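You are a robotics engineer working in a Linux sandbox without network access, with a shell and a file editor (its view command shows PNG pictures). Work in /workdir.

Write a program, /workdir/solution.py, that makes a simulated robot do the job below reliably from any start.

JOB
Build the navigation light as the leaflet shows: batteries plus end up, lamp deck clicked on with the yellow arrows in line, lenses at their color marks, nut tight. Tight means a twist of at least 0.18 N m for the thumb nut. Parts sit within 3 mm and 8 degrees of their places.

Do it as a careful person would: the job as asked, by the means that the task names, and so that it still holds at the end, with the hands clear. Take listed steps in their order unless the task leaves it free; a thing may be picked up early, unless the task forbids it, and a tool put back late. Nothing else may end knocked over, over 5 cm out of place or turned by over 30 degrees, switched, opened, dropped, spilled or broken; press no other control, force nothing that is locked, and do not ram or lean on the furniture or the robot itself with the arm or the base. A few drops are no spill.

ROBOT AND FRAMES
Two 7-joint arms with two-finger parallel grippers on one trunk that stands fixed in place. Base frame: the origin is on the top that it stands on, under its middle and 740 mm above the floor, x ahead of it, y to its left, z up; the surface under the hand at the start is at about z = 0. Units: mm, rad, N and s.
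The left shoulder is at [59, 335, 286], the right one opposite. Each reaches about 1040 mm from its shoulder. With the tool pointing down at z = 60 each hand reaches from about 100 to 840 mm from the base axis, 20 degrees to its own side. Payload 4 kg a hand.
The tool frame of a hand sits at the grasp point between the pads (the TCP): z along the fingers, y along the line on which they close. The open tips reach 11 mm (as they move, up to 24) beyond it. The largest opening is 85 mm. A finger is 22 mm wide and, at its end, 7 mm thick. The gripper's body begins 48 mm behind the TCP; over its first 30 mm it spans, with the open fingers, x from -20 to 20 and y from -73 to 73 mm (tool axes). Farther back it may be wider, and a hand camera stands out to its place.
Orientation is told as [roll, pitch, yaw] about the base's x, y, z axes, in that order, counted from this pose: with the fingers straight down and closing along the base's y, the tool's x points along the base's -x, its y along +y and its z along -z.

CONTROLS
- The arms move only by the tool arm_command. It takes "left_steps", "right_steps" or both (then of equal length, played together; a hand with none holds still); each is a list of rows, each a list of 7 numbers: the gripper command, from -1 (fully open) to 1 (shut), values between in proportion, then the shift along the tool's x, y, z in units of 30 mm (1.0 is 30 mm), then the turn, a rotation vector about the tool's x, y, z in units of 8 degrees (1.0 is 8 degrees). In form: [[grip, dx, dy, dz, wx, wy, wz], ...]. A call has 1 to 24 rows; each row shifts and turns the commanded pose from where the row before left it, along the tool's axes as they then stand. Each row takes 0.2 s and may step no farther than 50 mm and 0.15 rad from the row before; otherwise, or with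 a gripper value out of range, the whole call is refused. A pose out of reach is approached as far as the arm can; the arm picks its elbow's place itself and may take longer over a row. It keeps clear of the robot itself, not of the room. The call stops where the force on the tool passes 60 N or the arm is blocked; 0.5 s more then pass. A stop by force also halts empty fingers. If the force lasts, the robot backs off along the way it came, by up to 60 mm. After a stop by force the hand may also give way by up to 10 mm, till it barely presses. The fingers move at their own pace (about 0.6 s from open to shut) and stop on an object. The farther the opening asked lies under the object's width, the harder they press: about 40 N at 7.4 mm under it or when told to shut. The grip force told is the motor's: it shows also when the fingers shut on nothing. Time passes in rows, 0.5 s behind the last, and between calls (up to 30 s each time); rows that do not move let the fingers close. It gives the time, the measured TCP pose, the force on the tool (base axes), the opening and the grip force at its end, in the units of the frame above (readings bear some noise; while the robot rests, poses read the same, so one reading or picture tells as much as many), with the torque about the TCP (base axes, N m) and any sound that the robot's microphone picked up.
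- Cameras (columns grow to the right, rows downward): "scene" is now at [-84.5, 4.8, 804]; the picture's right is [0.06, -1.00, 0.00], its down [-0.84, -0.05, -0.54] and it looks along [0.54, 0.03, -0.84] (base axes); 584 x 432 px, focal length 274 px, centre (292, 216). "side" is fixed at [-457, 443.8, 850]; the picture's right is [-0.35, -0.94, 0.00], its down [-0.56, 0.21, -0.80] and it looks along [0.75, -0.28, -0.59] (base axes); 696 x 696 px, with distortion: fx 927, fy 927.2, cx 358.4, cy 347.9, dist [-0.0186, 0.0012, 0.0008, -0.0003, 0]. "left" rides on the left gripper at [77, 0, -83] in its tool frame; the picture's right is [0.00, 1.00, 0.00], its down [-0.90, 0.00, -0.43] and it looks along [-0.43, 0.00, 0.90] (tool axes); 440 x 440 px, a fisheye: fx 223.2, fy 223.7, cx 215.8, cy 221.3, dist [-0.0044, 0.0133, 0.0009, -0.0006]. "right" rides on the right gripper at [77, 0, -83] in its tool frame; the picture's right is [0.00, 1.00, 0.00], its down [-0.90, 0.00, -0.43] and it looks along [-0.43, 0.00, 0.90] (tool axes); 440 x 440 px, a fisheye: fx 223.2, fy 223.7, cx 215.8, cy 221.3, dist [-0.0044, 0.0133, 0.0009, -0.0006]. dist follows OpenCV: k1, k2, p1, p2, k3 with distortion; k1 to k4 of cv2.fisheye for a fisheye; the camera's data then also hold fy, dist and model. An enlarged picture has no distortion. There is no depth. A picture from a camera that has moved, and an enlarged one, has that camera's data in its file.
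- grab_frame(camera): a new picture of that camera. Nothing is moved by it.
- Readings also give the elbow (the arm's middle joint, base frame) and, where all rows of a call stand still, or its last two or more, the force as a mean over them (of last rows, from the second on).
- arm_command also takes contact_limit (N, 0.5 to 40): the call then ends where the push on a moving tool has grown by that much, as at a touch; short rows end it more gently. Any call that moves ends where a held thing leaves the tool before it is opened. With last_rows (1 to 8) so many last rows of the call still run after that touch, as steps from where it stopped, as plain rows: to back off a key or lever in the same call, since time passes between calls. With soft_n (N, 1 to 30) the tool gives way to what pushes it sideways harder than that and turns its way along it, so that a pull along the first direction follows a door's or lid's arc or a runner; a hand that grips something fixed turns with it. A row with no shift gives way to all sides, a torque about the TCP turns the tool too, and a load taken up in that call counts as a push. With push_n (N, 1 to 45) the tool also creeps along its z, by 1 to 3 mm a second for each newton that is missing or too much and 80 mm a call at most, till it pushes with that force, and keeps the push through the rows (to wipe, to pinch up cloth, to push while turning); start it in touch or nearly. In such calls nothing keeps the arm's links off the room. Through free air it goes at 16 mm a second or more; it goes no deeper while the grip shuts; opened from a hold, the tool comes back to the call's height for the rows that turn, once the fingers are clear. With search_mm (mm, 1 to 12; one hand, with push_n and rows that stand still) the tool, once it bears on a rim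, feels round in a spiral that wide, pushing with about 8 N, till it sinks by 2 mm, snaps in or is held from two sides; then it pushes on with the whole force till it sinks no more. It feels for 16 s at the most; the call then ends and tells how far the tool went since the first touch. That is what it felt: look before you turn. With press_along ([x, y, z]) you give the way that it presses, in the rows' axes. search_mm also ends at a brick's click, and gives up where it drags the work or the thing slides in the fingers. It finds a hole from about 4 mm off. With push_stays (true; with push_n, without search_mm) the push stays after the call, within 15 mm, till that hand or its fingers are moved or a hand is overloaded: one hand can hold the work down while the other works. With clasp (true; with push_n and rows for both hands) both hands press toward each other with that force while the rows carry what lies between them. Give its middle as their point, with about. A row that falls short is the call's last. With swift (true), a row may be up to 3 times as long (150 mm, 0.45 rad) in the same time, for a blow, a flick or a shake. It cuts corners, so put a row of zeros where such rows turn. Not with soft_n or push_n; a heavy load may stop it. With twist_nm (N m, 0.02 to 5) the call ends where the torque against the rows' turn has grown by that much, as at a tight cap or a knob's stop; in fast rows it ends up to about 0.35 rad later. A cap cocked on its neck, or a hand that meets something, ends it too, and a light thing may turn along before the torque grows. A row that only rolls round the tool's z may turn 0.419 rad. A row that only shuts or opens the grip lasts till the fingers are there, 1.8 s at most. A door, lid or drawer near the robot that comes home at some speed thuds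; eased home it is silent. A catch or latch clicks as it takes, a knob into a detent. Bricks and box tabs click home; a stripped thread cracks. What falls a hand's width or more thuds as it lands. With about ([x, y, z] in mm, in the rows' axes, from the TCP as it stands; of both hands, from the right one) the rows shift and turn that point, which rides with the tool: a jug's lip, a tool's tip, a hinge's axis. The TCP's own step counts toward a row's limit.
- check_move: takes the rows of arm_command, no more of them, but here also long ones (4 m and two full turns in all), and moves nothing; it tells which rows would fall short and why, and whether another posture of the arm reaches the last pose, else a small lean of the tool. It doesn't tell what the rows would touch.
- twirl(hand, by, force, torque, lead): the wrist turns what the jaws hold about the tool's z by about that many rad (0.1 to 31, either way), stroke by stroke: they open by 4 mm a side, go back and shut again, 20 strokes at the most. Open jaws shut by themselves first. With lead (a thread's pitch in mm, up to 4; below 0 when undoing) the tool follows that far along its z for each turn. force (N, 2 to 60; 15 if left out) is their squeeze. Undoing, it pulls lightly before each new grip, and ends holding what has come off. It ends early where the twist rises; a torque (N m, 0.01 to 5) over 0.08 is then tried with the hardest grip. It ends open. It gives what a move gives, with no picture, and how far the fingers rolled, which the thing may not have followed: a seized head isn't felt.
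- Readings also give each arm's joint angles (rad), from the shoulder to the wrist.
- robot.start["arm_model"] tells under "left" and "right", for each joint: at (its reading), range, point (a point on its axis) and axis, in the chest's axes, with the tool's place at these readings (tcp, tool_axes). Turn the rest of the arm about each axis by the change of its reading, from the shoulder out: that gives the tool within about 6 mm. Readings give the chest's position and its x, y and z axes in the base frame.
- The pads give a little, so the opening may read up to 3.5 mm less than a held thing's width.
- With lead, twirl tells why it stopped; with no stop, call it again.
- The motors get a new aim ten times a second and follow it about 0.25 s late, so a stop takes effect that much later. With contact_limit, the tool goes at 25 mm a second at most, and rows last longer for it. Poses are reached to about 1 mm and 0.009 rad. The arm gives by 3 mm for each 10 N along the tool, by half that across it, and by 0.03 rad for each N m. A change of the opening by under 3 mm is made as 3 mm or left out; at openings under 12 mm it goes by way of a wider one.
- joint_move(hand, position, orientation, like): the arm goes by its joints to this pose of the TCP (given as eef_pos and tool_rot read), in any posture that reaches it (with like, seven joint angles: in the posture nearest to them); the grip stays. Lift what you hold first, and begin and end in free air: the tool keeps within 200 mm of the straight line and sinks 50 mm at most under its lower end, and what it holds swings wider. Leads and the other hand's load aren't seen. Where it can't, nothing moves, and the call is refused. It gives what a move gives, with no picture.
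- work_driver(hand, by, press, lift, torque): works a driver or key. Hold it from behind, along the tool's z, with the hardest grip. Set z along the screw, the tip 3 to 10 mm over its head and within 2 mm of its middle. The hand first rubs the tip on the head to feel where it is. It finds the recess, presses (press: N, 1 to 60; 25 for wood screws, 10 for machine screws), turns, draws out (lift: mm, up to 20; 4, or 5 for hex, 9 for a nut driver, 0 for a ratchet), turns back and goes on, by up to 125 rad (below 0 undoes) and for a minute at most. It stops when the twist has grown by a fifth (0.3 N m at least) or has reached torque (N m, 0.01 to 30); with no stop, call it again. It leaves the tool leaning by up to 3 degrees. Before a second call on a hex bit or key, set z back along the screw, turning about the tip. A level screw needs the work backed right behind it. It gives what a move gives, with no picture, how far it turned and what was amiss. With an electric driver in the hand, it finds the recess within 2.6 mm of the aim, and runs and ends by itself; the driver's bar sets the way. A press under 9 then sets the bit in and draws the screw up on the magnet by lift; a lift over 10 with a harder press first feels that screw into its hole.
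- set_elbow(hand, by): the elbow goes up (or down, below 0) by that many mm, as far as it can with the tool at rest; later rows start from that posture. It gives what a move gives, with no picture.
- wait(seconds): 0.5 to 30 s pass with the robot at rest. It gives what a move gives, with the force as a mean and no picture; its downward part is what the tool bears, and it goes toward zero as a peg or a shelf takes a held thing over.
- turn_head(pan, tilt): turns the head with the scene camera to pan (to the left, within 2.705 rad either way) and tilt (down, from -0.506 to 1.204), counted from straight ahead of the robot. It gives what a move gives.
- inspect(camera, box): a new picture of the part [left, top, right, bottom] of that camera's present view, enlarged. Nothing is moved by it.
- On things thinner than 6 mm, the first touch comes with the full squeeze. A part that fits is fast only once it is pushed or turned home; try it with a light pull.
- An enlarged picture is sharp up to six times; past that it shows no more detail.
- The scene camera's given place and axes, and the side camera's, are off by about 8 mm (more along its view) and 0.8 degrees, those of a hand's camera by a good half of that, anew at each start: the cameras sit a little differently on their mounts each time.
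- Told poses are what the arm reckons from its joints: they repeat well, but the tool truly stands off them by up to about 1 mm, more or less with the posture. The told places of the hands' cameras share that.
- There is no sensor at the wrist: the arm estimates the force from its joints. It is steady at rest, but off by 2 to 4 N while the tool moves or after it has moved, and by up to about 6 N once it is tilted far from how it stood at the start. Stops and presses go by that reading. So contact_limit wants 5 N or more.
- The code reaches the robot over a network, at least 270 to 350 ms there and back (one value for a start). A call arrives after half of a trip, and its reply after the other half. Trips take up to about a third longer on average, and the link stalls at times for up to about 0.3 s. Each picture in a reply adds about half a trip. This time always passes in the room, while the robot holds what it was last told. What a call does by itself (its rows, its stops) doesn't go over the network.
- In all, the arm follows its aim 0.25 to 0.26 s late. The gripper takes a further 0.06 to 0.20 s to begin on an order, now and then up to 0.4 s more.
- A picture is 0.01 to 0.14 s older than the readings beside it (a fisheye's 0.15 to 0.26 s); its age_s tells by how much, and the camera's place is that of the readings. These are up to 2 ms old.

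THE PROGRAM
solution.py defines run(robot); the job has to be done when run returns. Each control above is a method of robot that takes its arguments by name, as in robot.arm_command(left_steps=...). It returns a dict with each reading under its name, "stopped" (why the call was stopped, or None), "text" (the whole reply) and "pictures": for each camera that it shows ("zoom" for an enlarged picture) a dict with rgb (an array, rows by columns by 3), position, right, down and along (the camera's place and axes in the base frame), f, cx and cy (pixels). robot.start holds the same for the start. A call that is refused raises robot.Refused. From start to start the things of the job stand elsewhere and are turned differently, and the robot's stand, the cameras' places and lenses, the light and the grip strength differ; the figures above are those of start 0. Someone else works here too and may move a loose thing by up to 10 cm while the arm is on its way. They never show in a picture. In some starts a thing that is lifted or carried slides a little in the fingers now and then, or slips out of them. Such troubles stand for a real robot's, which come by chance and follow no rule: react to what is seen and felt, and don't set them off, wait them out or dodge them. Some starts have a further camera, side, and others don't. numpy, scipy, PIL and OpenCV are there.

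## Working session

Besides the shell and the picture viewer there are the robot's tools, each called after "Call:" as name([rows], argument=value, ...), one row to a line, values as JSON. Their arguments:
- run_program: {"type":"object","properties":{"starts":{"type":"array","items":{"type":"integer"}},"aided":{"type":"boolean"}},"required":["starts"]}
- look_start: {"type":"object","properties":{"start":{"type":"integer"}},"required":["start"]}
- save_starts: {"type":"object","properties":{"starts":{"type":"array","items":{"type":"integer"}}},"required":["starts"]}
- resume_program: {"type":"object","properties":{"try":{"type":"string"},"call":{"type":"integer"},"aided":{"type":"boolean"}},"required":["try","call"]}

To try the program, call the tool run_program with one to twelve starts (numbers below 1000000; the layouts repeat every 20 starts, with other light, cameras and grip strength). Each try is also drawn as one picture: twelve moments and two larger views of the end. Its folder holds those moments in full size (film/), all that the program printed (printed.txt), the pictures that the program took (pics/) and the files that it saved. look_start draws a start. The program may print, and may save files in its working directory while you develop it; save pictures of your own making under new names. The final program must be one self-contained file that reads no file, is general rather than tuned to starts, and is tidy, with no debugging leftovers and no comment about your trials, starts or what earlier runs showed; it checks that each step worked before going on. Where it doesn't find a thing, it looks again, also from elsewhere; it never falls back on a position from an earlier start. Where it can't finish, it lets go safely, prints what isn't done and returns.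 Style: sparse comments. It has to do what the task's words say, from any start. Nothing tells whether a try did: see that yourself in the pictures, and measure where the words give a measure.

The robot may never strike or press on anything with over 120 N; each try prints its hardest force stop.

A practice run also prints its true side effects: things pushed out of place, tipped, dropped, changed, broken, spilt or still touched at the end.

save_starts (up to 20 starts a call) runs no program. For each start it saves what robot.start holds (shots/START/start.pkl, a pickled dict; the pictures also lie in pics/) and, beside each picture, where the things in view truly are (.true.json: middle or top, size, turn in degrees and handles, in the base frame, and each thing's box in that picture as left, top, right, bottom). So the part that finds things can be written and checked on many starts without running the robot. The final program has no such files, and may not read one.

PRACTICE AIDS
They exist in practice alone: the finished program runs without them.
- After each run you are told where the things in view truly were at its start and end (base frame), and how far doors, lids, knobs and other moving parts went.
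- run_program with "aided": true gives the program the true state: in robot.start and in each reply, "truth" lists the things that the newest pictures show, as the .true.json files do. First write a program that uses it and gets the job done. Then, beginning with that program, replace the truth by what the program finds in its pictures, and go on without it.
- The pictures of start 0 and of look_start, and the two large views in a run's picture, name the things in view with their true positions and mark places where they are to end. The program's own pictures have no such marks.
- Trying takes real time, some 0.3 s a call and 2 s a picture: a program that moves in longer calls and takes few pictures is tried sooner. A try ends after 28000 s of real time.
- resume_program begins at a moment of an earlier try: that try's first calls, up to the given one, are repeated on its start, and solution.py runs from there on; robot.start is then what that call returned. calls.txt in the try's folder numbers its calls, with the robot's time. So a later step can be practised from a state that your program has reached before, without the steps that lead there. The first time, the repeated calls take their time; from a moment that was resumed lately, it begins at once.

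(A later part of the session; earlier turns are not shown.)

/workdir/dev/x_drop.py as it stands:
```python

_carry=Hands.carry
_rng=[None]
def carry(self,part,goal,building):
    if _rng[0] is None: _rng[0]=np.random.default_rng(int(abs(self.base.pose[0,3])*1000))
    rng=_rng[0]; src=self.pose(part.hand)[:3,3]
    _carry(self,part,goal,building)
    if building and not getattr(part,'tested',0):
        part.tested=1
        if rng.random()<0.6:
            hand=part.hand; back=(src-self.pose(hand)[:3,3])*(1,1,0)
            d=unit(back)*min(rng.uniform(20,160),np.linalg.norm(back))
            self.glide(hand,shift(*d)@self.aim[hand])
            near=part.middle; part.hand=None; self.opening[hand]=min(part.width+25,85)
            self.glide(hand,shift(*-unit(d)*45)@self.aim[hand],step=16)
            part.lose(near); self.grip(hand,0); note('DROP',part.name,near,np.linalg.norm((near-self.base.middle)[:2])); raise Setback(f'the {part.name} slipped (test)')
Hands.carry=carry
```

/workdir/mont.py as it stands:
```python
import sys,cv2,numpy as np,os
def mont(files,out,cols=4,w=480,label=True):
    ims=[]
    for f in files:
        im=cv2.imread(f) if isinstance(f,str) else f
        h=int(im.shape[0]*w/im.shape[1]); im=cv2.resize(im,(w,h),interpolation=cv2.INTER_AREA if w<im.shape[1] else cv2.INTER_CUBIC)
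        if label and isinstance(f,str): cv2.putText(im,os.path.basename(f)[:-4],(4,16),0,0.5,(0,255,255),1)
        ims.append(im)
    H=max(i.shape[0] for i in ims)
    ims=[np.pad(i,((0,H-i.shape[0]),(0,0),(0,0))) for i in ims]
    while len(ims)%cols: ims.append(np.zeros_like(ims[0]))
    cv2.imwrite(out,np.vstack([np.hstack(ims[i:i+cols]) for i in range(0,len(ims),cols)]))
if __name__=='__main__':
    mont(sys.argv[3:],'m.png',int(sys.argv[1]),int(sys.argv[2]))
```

```bash
cd /workdir; python mont.py 4 420 runs/044_start127/o43[014]*.jpg runs/044_start127/o445*.jpg $(ls runs/044_start123/o*measure.jpg | tail -7 | head -2) $(ls runs/044_start126/o*measure.jpg | tail -2); ls runs/044_start127/film | head -20
```

```text
00_0s.png
01_34s.png
02_90s.png
03_134s.png
04_189s.png
05_271s.png
06_429s.png
07_600s.png
08_744s.png
09_871s.png
10_1081s.png
11_1221s.png
```

View /workdir/m.png

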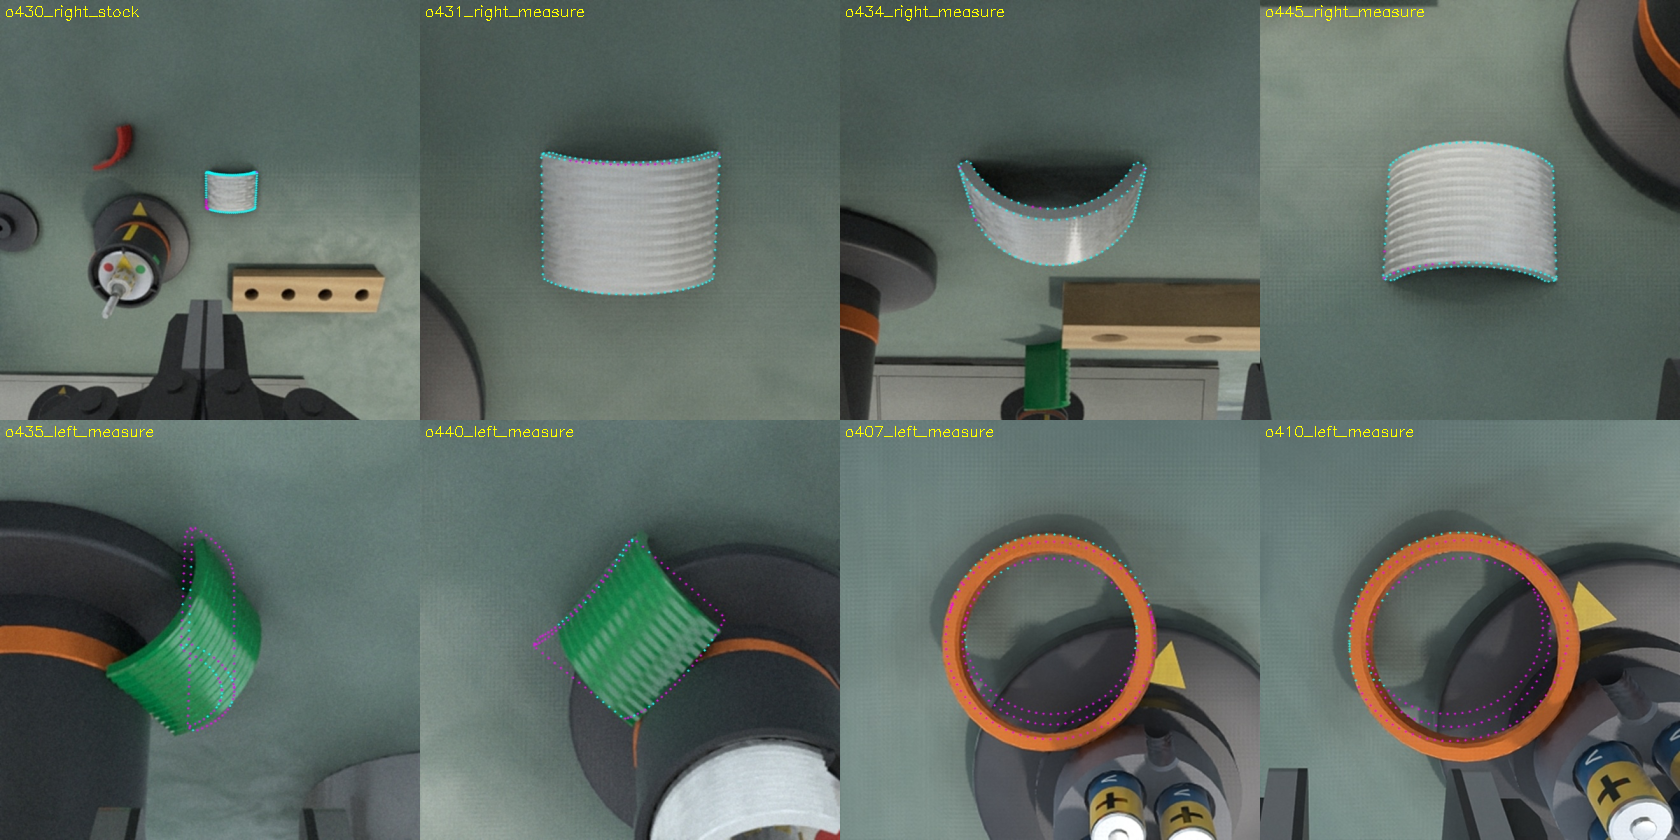

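```bash
cd /workdir; wc -l src/*.py dev/dbg.py dev/x_drop.py; cat src/a_base.py src/b_arm.py
```

```text
    81 src/a_base.py
   132 src/b_arm.py
   189 src/c_shape.py
   316 src/d_vision.py
   259 src/e_rig.py
   218 src/f_bench.py
   402 src/g_hands.py
   362 src/h_job.py
    79 dev/dbg.py
    17 dev/x_drop.py
  2055 total
"""Builds the navigation light: batteries, seal ring, lamp deck, lamp ring, lenses, lid, thumb nut.

Lengths are in mm and angles in rad. Poses are 4 x 4 matrices in the base frame.
"""
import warnings

import cv2
import numpy as np
from scipy.optimize import least_squares
from scipy.spatial.transform import Rotation

HANDS = ("left", "right")
OTHER = {"left": "right", "right": "left"}
COLOURS = ("table", "dark", "white", "red", "green", "blue", "yellow", "orange", "wood", "steel", "mirror", "led", "hand", "grey", "cell")
DEG = np.pi / 180
UP = np.array([0.0, 0.0, 1.0])


class Setback(Exception):
    """A step did not work; it may be tried again."""


class Refusal(Setback):
    """The robot would not carry out a call."""


class Missing(Setback):
    """A part was looked for everywhere, in vain."""


def shift(x=0.0, y=0.0, z=0.0):
    pose = np.eye(4)
    pose[:3, 3] = x, y, z
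    return pose


def turn(x=0.0, y=0.0, z=0.0):
    pose = np.eye(4)
    pose[:3, :3] = Rotation.from_rotvec([x, y, z]).as_matrix()
    return pose


def inverse(pose):
    return np.linalg.inv(pose)


def apply(pose, points):
    return np.asarray(points, float) @ pose[:3, :3].T + pose[:3, 3]


def unit(v):
    return v / np.maximum(np.linalg.norm(v, axis=-1, keepdims=True), 1e-9)


def wrap(angle):
    return (angle + np.pi) % (2 * np.pi) - np.pi


def heading(v):
    return np.arctan2(v[1], v[0])


def tilt(pose):
    return np.arccos(np.clip(pose[2, 2], -1, 1))


def difference(a, b):
    """Distance and angle between two poses."""
    return np.linalg.norm(a[:3, 3] - b[:3, 3]), Rotation.from_matrix(a[:3, :3].T @ b[:3, :3]).magnitude()


def circle(count):
    return np.arange(count) * 2 * np.pi / count


def polar(radius, angle):
    return radius * np.stack([np.cos(angle), np.sin(angle)], -1)


DOWN = turn(y=np.pi)


# ---------------------------------------------------------------- arms and free space

def tip_reach(opening):
    """How far the fingertips stand beyond the TCP at this opening."""
    sine = 0.649 - (85 - opening) / 114.3
    return min(24.0, 11 + 57.15 * (np.sqrt(1 - sine ** 2) - 0.761))


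def hand_balls(opening):
    """The hand as balls (x, y, z, radius) in the tool frame."""
    tip, half = tip_reach(opening), opening / 2
    balls = [(0, 0, z, 39) for z in (-115, -155, -195, -235, -275)] + [(81, 0, -90, 20), (-52, 0, -93, 22)]
    for side in (-1, 1):
        knuckle, link = np.array([half + 14, tip - 47]), np.array([49 + opening / 10, -58])
        balls += [(62, 25 * side, -143, 24), (0, 18 * side, -69, 21), (0, side * link[0], link[1], 16),
                  (0, side * knuckle[0], knuckle[1], 14),
                  (0, side * (knuckle[0] + link[0]) / 2, (knuckle[1] + link[1]) / 2, 15)]
        balls += [(x, side * (half + 3.3), tip - 3.5, 3.5) for x in (-7, 0, 7)]
        balls += [(x, side * (half + 6.5), tip - z, 6.5) for x in (-4.5, 4.5) for z in (13, 23, 33)]
    return np.array(balls, float)


def trunk_balls():
    foot = [(0, 0, 25, 52), (0, 0, 65, 45), (50, 0, 100, 30), (10, 0, 100, 34), (-55, 0, 100, 38)]
    pole = [(-160 * s, 0, 100 + 650 * s, 27) for s in np.linspace(0.05, 1, 17)]
    return np.array(foot + pole + [(-130, 0, 800, 85)], float)


class Arm:
    """Kinematics of one arm, for many postures at once."""

    def __init__(self, model, chest):
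        self.at = np.array(model["at"])
        self.low, self.high = np.array(model["range"]).T
        self.points = np.array(model["point"]) + chest
        self.axes = unit(np.array(model["axis"]))
        self.tool = shift(*(np.array(model["tcp"]) + chest))
        self.tool[:3, :3] = Rotation.from_matrix(np.array(model["tool_axes"]).T).as_matrix()
        self.column = np.array([(*self.points[0, :2], z, 50) for z in (30, 100, 170, 230)])

    def chain(self, q):
        """Joint points, joint axes and tool pose."""
        rot, pos = np.tile(np.eye(3), (len(q), 1, 1)), np.zeros((len(q), 3))
        points, axes = [], []
        for i, (point, axis) in enumerate(zip(self.points, self.axes)):
            points.append(rot @ point + pos)
            axes.append(rot @ axis)
            cross = np.cross(np.eye(3), axis)
            angle = (q[:, i] - self.at[i])[:, None, None]
            rot = rot @ (np.eye(3) + np.sin(angle) * cross + (1 - np.cos(angle)) * (cross @ cross))
            pos = points[-1] - rot @ point
        tool = np.tile(np.eye(4), (len(q), 1, 1))
        tool[:, :3, :3], tool[:, :3, 3] = rot, pos
        return np.stack(points, 1), np.stack(axes, 1), tool @ self.tool

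    def seed(self, poses, swivel):
        wrist = poses[:, :3, 3] - 310 * poses[:, :3, 2] - self.points[1]
        q = np.tile([0, 0.4, 0, 1.7, 0, 1.0, 0], (len(poses), 1))
        q[:, 2] = swivel
        q[:, 0] = np.arctan2(wrist[:, 1], wrist[:, 0]) * self.axes[0, 2] + 0.8 * q[:, 2]
        axes = np.swapaxes(self.chain(q)[2][:, :3, :3], 1, 2) @ poses[:, :3, :3]
        roll = np.arctan2(axes[:, 1, 0] - axes[:, 0, 1], axes[:, 0, 0] + axes[:, 1, 1])
        q[:, 6] = roll * np.sign(self.axes[6] @ self.tool[:3, 2])
        return q

    def solve(self, poses, seeds):
        """Postures for these poses, with the third joint as seeded, and their distance from the joints' ends."""
        q, error = seeds.copy(), np.ones(len(seeds))
        for _ in range(30):
            busy = error > 2e-4
            if not busy.any():
                break
            points, axes, tool = self.chain(q[busy])
            spin = Rotation.from_matrix(poses[busy, :3, :3] @ np.swapaxes(tool[:, :3, :3], 1, 2)).as_rotvec()
            miss = np.c_[(poses[busy, :3, 3] - tool[:, :3, 3]) / 300, spin]
            error[busy] = np.linalg.norm(miss, axis=1)
            jacobian = np.concatenate([np.cross(axes, tool[:, None, :3, 3] - points) / 300, axes], 2)
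            jacobian[:, 2] = 0
            normal = np.swapaxes(jacobian, 1, 2) @ jacobian + 1e-3 * np.eye(6)
            step = (jacobian @ np.linalg.solve(normal, miss[..., None]))[..., 0]
            q[busy] += step / np.maximum(1, np.abs(step).max(1, keepdims=True) / 0.5)
        q = wrap(q)
        slack = np.minimum(q - self.low, self.high - q)
        slack[:, 3] = np.minimum(slack[:, 3], q[:, 3] - 0.25)
        return q, np.where(error < 2e-3, slack.min(1), -1)

    def balls(self, q, hand):
        """Ball centres and radii: eight for the shoulder and upper arm, then the rest, the hand last."""
        points, axes, tool = self.chain(q)
        shoulder, elbow, wrist = points[:, 1], points[:, 3], points[:, 5]
        links = [(shoulder + s * axes[:, 1], 52) for s in (-28, 28)]
        links += [(shoulder + s * (elbow - shoulder), 48) for s in np.linspace(0.15, 0.85, 6)]
        links += [(elbow + s * axes[:, 3], 52) for s in (-28, 28)]
        links += [(elbow + s * (wrist - elbow), 43) for s in (0.2, 0.4, 0.6, 0.8)]
        links += [(wrist + s * axes[:, 5], 42) for s in (-20, 20)]
        in_hand = np.einsum("nij,mj->nmi", tool[:, :3, :3], hand[:, :3]) + tool[:, None, :3, 3]
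        centres = np.concatenate([np.stack([c for c, _ in links], 1), in_hand], 1)
        return centres, np.r_[[r for _, r in links], hand[:, 3]]


def ball_gap(centres, radii, others, other_radii):
    apart = np.linalg.norm(centres[:, :, None] - others[..., None, :, :], axis=3)
    return (apart - radii[:, None] - other_radii).min((1, 2))


class Room:
    """What the arms have to keep clear of, apart from the parts."""

    def __init__(self):
        self.low = np.array([-130.0, -445.0])
        self.high = np.array([620.0, 445.0])
        self.leaflet = None
        self.trunk = trunk_balls()

    def admit(self, place):
        """The table goes on for a good hand's width round every part."""
        self.low = np.minimum(self.low, place[:2] - 115)
        self.high = np.maximum(self.high, place[:2] + 115)

    def gap(self, centres, radii):
        border = np.minimum(centres[..., :2] - self.low, self.high - centres[..., :2])
        border[..., 0] += np.maximum(centres[..., 2] - 400, 0)
        gap = border.min(2) + 15
        if self.leaflet is None:
            gap = np.minimum(gap, np.hypot(np.maximum(280 - centres[..., 0], 0), np.maximum(centres[..., 2] - 270, 0)))
        else:
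            x, y, z = np.moveaxis(apply(inverse(self.leaflet), centres), 2, 0)
            across = np.maximum.reduce([0.892 * x + 0.453 * z, z - 265, -195 - x])
            gap = np.minimum(gap, np.hypot(np.maximum(across, 0), np.maximum(np.abs(y) - 210, 0)))
        return (gap - radii).min(1)
```

```bash
cd /workdir; cat src/g_hands.py
```

```text
# ---------------------------------------------------------------- picking up and putting down

STANDOFF = 85
TIGHT = np.array([2, 2, 0.4, 0.006, 0.012, 0.015])
LOOSE = np.array([5, 2, 5, 0.01, 0.2, 0.1])


class Grasp:
    """The tool's pose on a part: fingertips at a level, closing along y of place, leaning about their lower corner."""

    def __init__(self, level, width, lean=0, flip=False, cost=0.0, edge=7.0, place=np.eye(4)):
        self.width, self.opening, self.cost = width, min(width + 18, 84), cost + abs(lean) / 25
        corner = place @ shift(edge, 0, level + 3.5) @ turn(y=lean * DEG) @ shift(-7)
        self.pose = corner @ DOWN @ shift(z=3.5 - tip_reach(width)) @ turn(z=np.pi * flip)


def leaning(level, width, leans, **more):
    return [Grasp(level, width, lean, flip, **more) for lean in leans for flip in (False, True)]


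def wall(radius, side, bearing=0):
    return turn(z=bearing * DEG) @ shift(radius) @ turn(z=side * np.pi / 2)


def building_grasps(shape):
    """The grasps in which a part is built in. A battery is held near the pads' edge, to clear its neighbours."""
    if shape is DECK:
        return [Grasp(50.8, 9, cost=0.4 * (1 + np.cos(spin)), place=turn(z=spin)) for spin in circle(18)]
    if shape in LENSES:
        return [Grasp(26.3, 5.5, cost=abs(bearing) / 25, place=wall(24.85, side, bearing))
                for bearing in (0, -20, 20) for side in (-1, 1)]
    if shape is SEAL:
        return [Grasp(2.5, 7, place=wall(27.1, side)) for side in (-1, 1)]
    if shape is BATTERY:
        return leaning(35, 14, [0], place=shift(6))
    return [Grasp(*{LAMP: (7, 17.5), LID: (8.3, 22), NUT: (5.5, 25.5)}[shape])]


def shifting_grasps(shape):
    """The grasps in which a part is moved or turned over on the table."""
    if shape in LENSES:
        span = shape.solids[0].span
        chord, foot = 55.2 * np.sin(span), 24.45 * np.cos(span)
        return (building_grasps(shape) + [grasp for side in (-1, 1) for grasp in leaning(20, 7, (18, 35), place=wall(24.4, side))]
                + leaning(9, chord, (45,), edge=foot + 13.7, cost=1) + leaning(9, chord, (45,), edge=5 - foot, place=turn(z=np.pi), cost=1))
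    if shape is SEAL:
        return [grasp for side in (-1, 1) for grasp in leaning(1.2, 7, (0, 6), place=wall(27.1, side))]
    if shape is BASE:
        return [grasp for spin in circle(12) for grasp in leaning(26, 50, (0, 15, 30), place=turn(z=spin))]
    upturned = shape.upturned(np.eye(4))
    return {BATTERY: leaning(30, 14, (0, 18, 33, 45)) + leaning(24, 14, (45,), place=upturned),
            DECK: leaning(51, 9, (0, 20)) + leaning(10, 61, (30, 42, 54, 66, 78, 90), edge=-2),
            LAMP: leaning(2, 17.5, (0, 20, 35, 45)),
            LID: leaning(8.3, 22, (0, 15, 30), edge=5) + leaning(4, 63, (38, 46, 54), edge=3, place=upturned),
            NUT: leaning(2, 25.5, (0, 20, 35, 45), edge=4) + leaning(1, 25.5, (45,), edge=4, place=upturned)}[shape]


def rescuing_grasps(shape):
    """Grasps from above on a part that has fallen over, to get it out of a tight place."""
    grasps = []
    for place in (inverse(rest) @ turn(z=yaw) for rest in shape.rests[1:] if shape is not DECK for yaw in circle(4)):
        width = round(np.ptp(apply(inverse(place), shape.hull)[:, 1]), 1)
        grasps += [Grasp(2, width, lean, flip, 1.5, 7 - lean / 9, place) for lean in (0, 22, 45) for flip in (False, True)]
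    return grasps


def rests(shape):
    """The poses in which a part may be let go, the most upright first. From the tipped ones it falls upright."""
    tipped = {DECK: [20], LID: [68, 74]}.get(shape, [])
    return sorted(shape.rests + [shape.resting(turn(y=pitch * DEG)) for pitch in tipped], key=tilt)


def twins(shape, pose):
    """A pose, and the upturned one if the part is the same that way."""
    return [pose, shape.upturned(pose)] if shape in (LAMP, *LENSES) and abs(pose[2, 2]) < 0.5 else [pose]


def spins(pose, free=True):
    """A pose, and if it is free to spin about its axis, the others that are as good."""
    if not free:
        return [pose]
    return [pose @ turn(z=heading(pose[2, :2]) * (abs(pose[2, 2]) < 0.9) + spin) for spin in circle(18)]


def spun_like(pose, like):
    relative = pose[:3, :3].T @ like[:3, :3]
    return pose @ turn(z=np.arctan2(relative[1, 0] - relative[0, 1], relative[0, 0] + relative[1, 1]))


def is_round(shape, building):
    return shape in (BATTERY, SEAL, LAMP, LID, NUT) or (shape is DECK and not building)


def alike(shape, pose, building):
    """The poses that are all the same to a grasp."""
    return [spun for twin in twins(shape, pose) for spun in spins(twin, is_round(shape, building))]


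class Move:
    """A way to take a part with one hand and bring it to a goal, on the light (building) or on the table."""

    def __init__(self, grasp, tool, pick, goal, cost, building):
        self.hand, self.grasp, self.tool, self.pick = pick.hand, grasp, tool, pick
        self.goal, self.cost, self.building = goal, cost, building


class Hands(Bench):
    """Takes parts from the table and sets them down."""

    def __init__(self, robot):
        super().__init__(robot)
        self.blocked = []

    def rise(self, part, pose):
        """How far a part is lifted from a pose to pass over the others."""
        hull = apply(pose, part.shape.hull)
        tops = [other.top for other in self.others(part) if np.linalg.norm((other.middle - hull.mean(0))[:2]) < 170]
        return max(max(tops + [50]) + 22 - hull[:, 2].min(), 25)

    def reachable(self, hand, tools, track, costs, opening, skip):
        usable = [i for i, tool in enumerate(tools) if tool[2, 2] < -0.25 and abs(tool[2, 1]) < 0.56]
        if not usable:
            return []
        costs = np.broadcast_to(costs, len(tools))[usable] + [3 * tools[i][2, 1] ** 2 for i in usable]
        plans = self.plans(hand, [track(tools[i]) for i in usable], costs, opening, skip)
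        for plan in plans:
            plan.index = usable[plan.index]
        return plans

    def fetches(self, hand, part, tools, costs, opening):
        """Plans for taking a part with the tool at these poses. Those that were found blocked come last."""
        rise = self.rise(part, part.pose)
        costs = costs + np.array([3 * sum(np.abs((tool - other) * (1, 1, 1, 0.03)).max() < 0.3 for other in self.blocked)
                                  for tool in tools])
        return self.reachable(hand, tools, lambda tool: [tool @ shift(z=-STANDOFF), tool @ shift(z=-30), tool, shift(z=rise) @ tool],
                              costs, opening, [part])

    def picks(self, part, grasps, building):
        """The best way to each grasp, as {(hand, grasp): (tool pose, plan)}."""
        poses, best = alike(part.shape, part.pose, building), {}
        for hand in HANDS:
            for opening in sorted({grasp.opening for grasp in grasps}):
                options = [(grasp, pose @ grasp.pose) for grasp in grasps if grasp.opening == opening for pose in poses]
                costs = [grasp.cost + self.idle(hand) for grasp, _ in options]
                for plan in self.fetches(hand, part, [tool for _, tool in options], costs, opening):
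                    best.setdefault((hand, options[plan.index][0]), (options[plan.index][1], plan))
        return best

    def landings(self, hand, part, width, options, building, costs=0.0):
        """Plans for options of (goal of the part, tool's pose on the part)."""
        rise = self.rise(part, options[0][0])

        def track(tool):
            if building:
                return [shift(z=rise) @ tool @ shift(-45 - min(part.shape.size, 32)), shift(z=rise) @ tool, tool]
            return [shift(z=rise) @ tool, tool, tool @ shift(z=-60)]

        return self.reachable(hand, [goal @ on_part for goal, on_part in options], track, costs, width + 8,
                              [part] + [self.base] * building)

    def free_to_spin(self, part, building):
        return is_round(part.shape, building) and not (building and part.shape is BATTERY)

    def best_move(self, part, picks, goals, building):
        moves = []
        for hand, width in dict.fromkeys((hand, grasp.width) for hand, grasp in picks):
            options = [(pose, grasp, goal) for picker, grasp in picks if (picker, grasp.width) == (hand, width)
                       for goal in goals for pose in spins(goal, self.free_to_spin(part, building))]
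            costs = [picks[hand, grasp][1].cost for _, grasp, _ in options]
            if min(costs) < min([move.cost for move in moves], default=np.inf):
                for plan in self.landings(hand, part, width, [(pose, grasp.pose) for pose, grasp, _ in options], building, costs)[:1]:
                    _, grasp, goal = options[plan.index]
                    moves.append(Move(grasp, *picks[hand, grasp], goal, plan.cost, building))
        return min(moves, key=lambda move: move.cost, default=None)

    def free_spots(self, part):
        """Places with room round them that both arms reach well, the best first."""
        spots = np.array([(x, y, 0) for x in range(220, 560, 15) for y in range(-300, 301, 15)], float)
        balls = np.vstack([other.balls for other in self.others(part)])
        room = (np.linalg.norm(spots[:, None, :2] - balls[:, :2], axis=2) - balls[:, 3]).min(1) - part.shape.size
        room = np.minimum(room, self.room.gap(spots[:, None] + (0, 0, 60), np.zeros(1)) - 90)
        merit = np.minimum(room, 60) - 0.15 * np.linalg.norm(spots - (340, 0, 0), axis=1)
        kept = []
        for i in np.argsort(-merit):
            if room[i] > 10 and all(np.linalg.norm(spots[i] - spot) > 60 for spot in kept):
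                kept.append(spots[i])
        return kept[:8]

    def table_goals(self, part, spot, rest):
        if part is self.base:
            return [shift(*spot) @ turn(z=heading(part.pose[:, 0]) + yaw) for yaw in (0, -0.3, 0.3)]
        return [shift(*spot) @ turn(z=yaw) @ rest for yaw in (circle(12) if part.shape in LENSES or 0.1 < tilt(rest) < 3 else [0])]

    def open_goals(self, part, goals):
        """Of the goals for a part, those at which it stands, or lies so that a hand can stand it up."""
        if abs(goals[0][2, 2]) > 0.1:
            return goals
        grasps = [grasp for grasp in shifting_grasps(part.shape) if grasp.pose[2, 2] < -0.25]
        options = [(i, pose @ grasp.pose) for i, goal in enumerate(goals) for pose in alike(part.shape, goal, False) for grasp in grasps]
        opening = max(grasp.opening for grasp in grasps)
        plans = [plan for hand in HANDS for plan in self.fetches(hand, part, [tool for _, tool in options], 0.0, opening)]
        limit = min([plan.cost for plan in plans], default=0) + 0.8
        return [goals[i] for i in sorted({options[plan.index][0] for plan in plans if plan.cost < limit})]

    def shifting_move(self, part, grasps):
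        """A move that leaves the part upright, or nearer to it, on a free spot."""
        picks, spots = self.picks(part, grasps, False), self.free_spots(part)
        for rest in rests(part.shape):
            if not picks or tilt(rest) > tilt(part.pose) + 0.3:
                break
            moves = []
            for k, spot in enumerate(spots):
                goals = self.open_goals(part, self.table_goals(part, spot, rest))
                move = goals and self.best_move(part, picks, goals, False)
                if move:
                    move.cost += 0.4 * k
                    moves.append(move)
                    if len(moves) == 3:
                        break
            if moves:
                return min(moves, key=lambda move: move.cost)
        return None

    def nudge(self, part):
        """Pushes a part that no grasp reaches out into the open, with the shut fingertips."""
        balls = np.vstack([other.balls for other in self.others(part)] + [self.room.trunk])
        hull, tracks, costs, moves = apply(part.pose, part.shape.hull), [], [], []
        for yaw in circle(16):
            way = turn(z=yaw)[:3, 0]
            room = [min((np.linalg.norm(hull[:, None] + s * way - balls[:, :3], axis=2) - balls[:, 3]).min(),
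                        self.room.gap(hull[None] + s * way, 0)[0] - 15, 40) for s in (0, 10, 20, 30, 45)]
            if min(room) > min(room[0] - 2, 5) and room[-1] > min(room[0] + 5, 35):
                behind = shift(*part.middle[:2], 3) @ turn(z=yaw) @ shift(((hull - part.middle) @ way).min() - 18)
                for spin, lean in ((spin, lean) for spin in circle(4) for lean in (0, 0.4, -0.4)):
                    tool = behind @ turn(x=lean) @ shift(z=9 * abs(lean)) @ turn(z=spin) @ DOWN @ shift(z=-tip_reach(0))
                    tracks.append([shift(z=STANDOFF) @ tool, tool, shift(*25 * way) @ tool, shift(*50 * way) @ tool])
                    costs.append(abs(lean) - room[-1] / 20)
                    moves.append(shift(*45 * way))
        plans = [plan for hand in HANDS if tracks for plan in self.plans(hand, tracks, np.array(costs), 0, [part])]
        if not plans:
            part.lose(part.middle)
            raise Setback(f"no hand reaches the {part.name}")
        plan = min(plans, key=lambda plan: plan.cost)
        hand, (_, tool, _, end) = plan.hand, tracks[plan.index]
        note(f"NUDGE {part.name} {hand} cost {plan.cost:.2f} {P4(tool @ DOWN)} to {P4(end @ DOWN)}")  # dbg
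        self.start(plan)
        self.grip(hand, 0.0)
        if self.approach(hand, tool, -50 * UP, contact_limit=7):
            self.glide(hand, end, step=5, contact_limit=9)
        self.glide(hand, shift(z=STANDOFF) @ self.pose(hand), step=15)
        part.lose(apply(moves[plan.index], part.middle))

    def pick(self, part, choose):
        """Looks at a part and takes it, by the move that choose gives. Where glare spoils that look, one from above does."""
        seen_from_above = False
        for _ in range(7):
            if part.pose is None:
                self.search(part)
            move = choose()
            if move is None:
                self.nudge(part)
                continue
            hand, standoff = move.hand, move.tool @ shift(z=-STANDOFF)
            note(f"pick {part.name} {hand} {move.building} cost {move.cost:.2f} tool {P4(move.tool @ DOWN)} goal {P4(move.goal)}")  # dbg
            distance, angle = difference(standoff, self.pose(hand))
            if distance < 45 and angle < 0.5 and np.abs(move.pick.postures[0] - self.joints(hand)).max() < 0.6:
                self.opening[hand] = move.grasp.opening
                self.glide(hand, standoff)
            else:
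                self.start(move.pick)
                self.grip(hand, move.grasp.opening)
            if not self.measure(part, hand, 26) and not seen_from_above:
                before = part.middle
                self.search(part)
                seen_from_above = part.exact and np.linalg.norm(part.middle - before) < 10
                continue
            planned = move.tool @ inverse(move.grasp.pose)
            part.pose = max(twins(part.shape, part.pose), key=lambda pose: pose[:3, 2] @ planned[:3, 2])
            if is_round(part.shape, move.building):
                part.pose = spun_like(part.pose, planned)
            tool = part.pose @ move.grasp.pose
            distance, angle = difference(tool, move.tool)
            if distance < 14 and angle < 0.3:
                self.take(part, hand, tool, move.grasp)
                return move
        raise Setback(f"the {part.name} does not keep its place")

    def approach(self, hand, goal, way, **options):
        """Moves to a pose over the last stretch way, making up for what the arm lags across it."""
        if not self.glide(hand, shift(*-way) @ goal, step=18):
            return False
        lag = (self.pose(hand) - goal)[:3, 3]
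        lag -= unit(way) * (lag @ unit(way))
        return self.glide(hand, shift(*-np.clip(lag, -1, 1)) @ goal, step=5, **options)

    def hover(self, hand, goal, tolerance):
        """Comes down to a pose, again if need be, till what the arm lags is made up for; tells whether the way was free."""
        aim = goal
        for _ in range(5):
            self.glide(hand, shift(z=6) @ aim, step=18)
            if not self.glide(hand, aim, step=3, contact_limit=9):
                return False
            miss = (goal - self.pose(hand))[:3, 3]
            if np.linalg.norm(miss[:2]) < tolerance:
                break
            aim = shift(*0.8 * np.clip(miss, -1.5, 1.5)) @ aim
        return True

    def take(self, part, hand, tool, grasp):
        if not self.approach(hand, tool, 32 * tool[:3, 2], contact_limit=9) and difference(tool, self.pose(hand))[0] > 2:
            self.blocked += [tool, tool @ turn(z=np.pi)]
            self.glide(hand, self.pose(hand) @ shift(z=-STANDOFF))
            raise Setback(f"the fingers met something over the {part.name}")
        width = self.grip(hand, 0.0)
        if abs(width - grasp.width + 0.7) > 3:
            self.grip(hand, grasp.opening)
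            self.glide(hand, self.aim[hand] @ shift(z=-STANDOFF))
            raise Setback(f"the fingers missed the {part.name}")
        off_centre = (inverse(self.pose(hand)) @ tool)[1, 3]
        part.hand, part.width = hand, width
        part.in_hand = shift(y=-off_centre) @ inverse(self.pose(hand)) @ part.pose
        self.glide(hand, shift(z=self.rise(part, part.pose)) @ self.aim[hand], step=20)

    def check_grip(self, part):
        """Measures how a part sits in the fingers; tells whether it was made out."""
        hand, shape = part.hand, part.shape
        view, tool, others = self.picture(hand, part.middle, shape.size + 14), self.pose(hand), self.bodies(part)
        frame = tool @ shift(z=tip_reach(self.width(hand)) - 6)

        def fitted(start, spread, reach, handicap):
            pose, quality = fit(shape.shown(start), start, [view], spread, reach, others, frame)
            note(f"   grip {part.name} q{quality:.2f} {REL(frame, part.pose, pose)} {TRUE(self, part) if not handicap else ''}")  # dbg
            return quality - handicap, pose

        guesses = [fitted(part.pose, TIGHT, 2.7, 0), fitted(part.pose, LOOSE, 5.5, 0.13)]
        if shape in (NUT, LID):
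            guesses.append(fitted(shape.upturned(part.pose), TIGHT, 4, 0.1))
        if max(quality for quality, _ in guesses) < 0.4:
            guesses += [fitted(frame @ shift(z=slide) @ turn(y=pitch * DEG) @ inverse(frame) @ part.pose, LOOSE, 4, 0.2)
                        for slide in (0, 6) for pitch in (-24, -12, 0, 12, 24)]
        quality, pose = max(guesses, key=lambda guess: guess[0])
        if quality > 0.2:
            part.pose, part.in_hand = pose, inverse(tool) @ pose
        show(view, [part], "grip", others)  # dbg
        return quality > 0.2

    def carry(self, part, goal, building):
        """Brings a held part over its goal."""
        hand = part.hand
        options = [(pose, inverse(part.in_hand)) for pose in spins(goal, self.free_to_spin(part, building))]
        part.hand = None
        plans = self.landings(hand, part, part.width, options, building)
        part.hand = hand
        if not plans:
            raise Setback(f"the {part.name} cannot be brought to its place")
        self.start(plans[0])

    def release(self, part, back=60.0):
        hand = part.hand
        part.hand = None
        self.grip(hand, np.clip(part.width + (7 if part.width < 20 else 14), 12.2, 85))
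        self.glide(hand, self.aim[hand] @ shift(z=-back), step=15)

    def set_down(self, part, goal):
        hand = part.hand
        self.carry(part, goal, False)
        before = part.in_hand
        self.check_grip(part)
        if difference(before, part.in_hand)[1] > 0.1:
            self.carry(part, goal, False)
        if is_round(part.shape, False):
            goal = spun_like(goal, part.pose)
        tool = goal @ inverse(part.in_hand)
        self.glide(hand, shift(z=14) @ tool, step=18)
        self.glide(hand, shift(z=-1) @ tool, step=3, contact_limit=6)
        self.release(part)
        if not any(abs(tilt(goal) - tilt(rest)) < 0.1 for rest in part.shape.rests):
            foot = min(apply(goal, part.shape.hull), key=lambda point: point[2])
            goal = shift(*foot[:2]) @ turn(z=heading(goal[:2, 2])) @ shift(-31)
        part.pose, part.exact = goal, False

    def put_aside(self, part):
        """Sets a held part down on a free spot, as upright as it can."""
        for goal in (goal for rest in rests(part.shape) for spot in self.free_spots(part)[:4]
                     for goal in self.table_goals(part, spot, rest)):
            try:
                return self.set_down(part, goal)
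            except Setback:
                if not part.hand:
                    raise
        raise Setback(f"there is no place to put the {part.name}")

    def back_off(self, hand):
        """Lifts a hand, with what it holds, clear of the parts round it."""
        part, tool = self.held(hand), self.pose(hand)
        lowest = (apply(tool, self.body(hand)[:, :3])[:, 2] - self.body(hand)[:, 3]).min()
        tops = [other.top for other in self.others(part) if np.linalg.norm((other.middle - tool[:3, 3])[:2]) < 170]
        if lowest < max(tops + [50]) + 12:
            self.aim[hand] = tool
            self.glide(hand, shift(z=max(tops + [50]) + 22 - lowest) @ tool, step=12)
```

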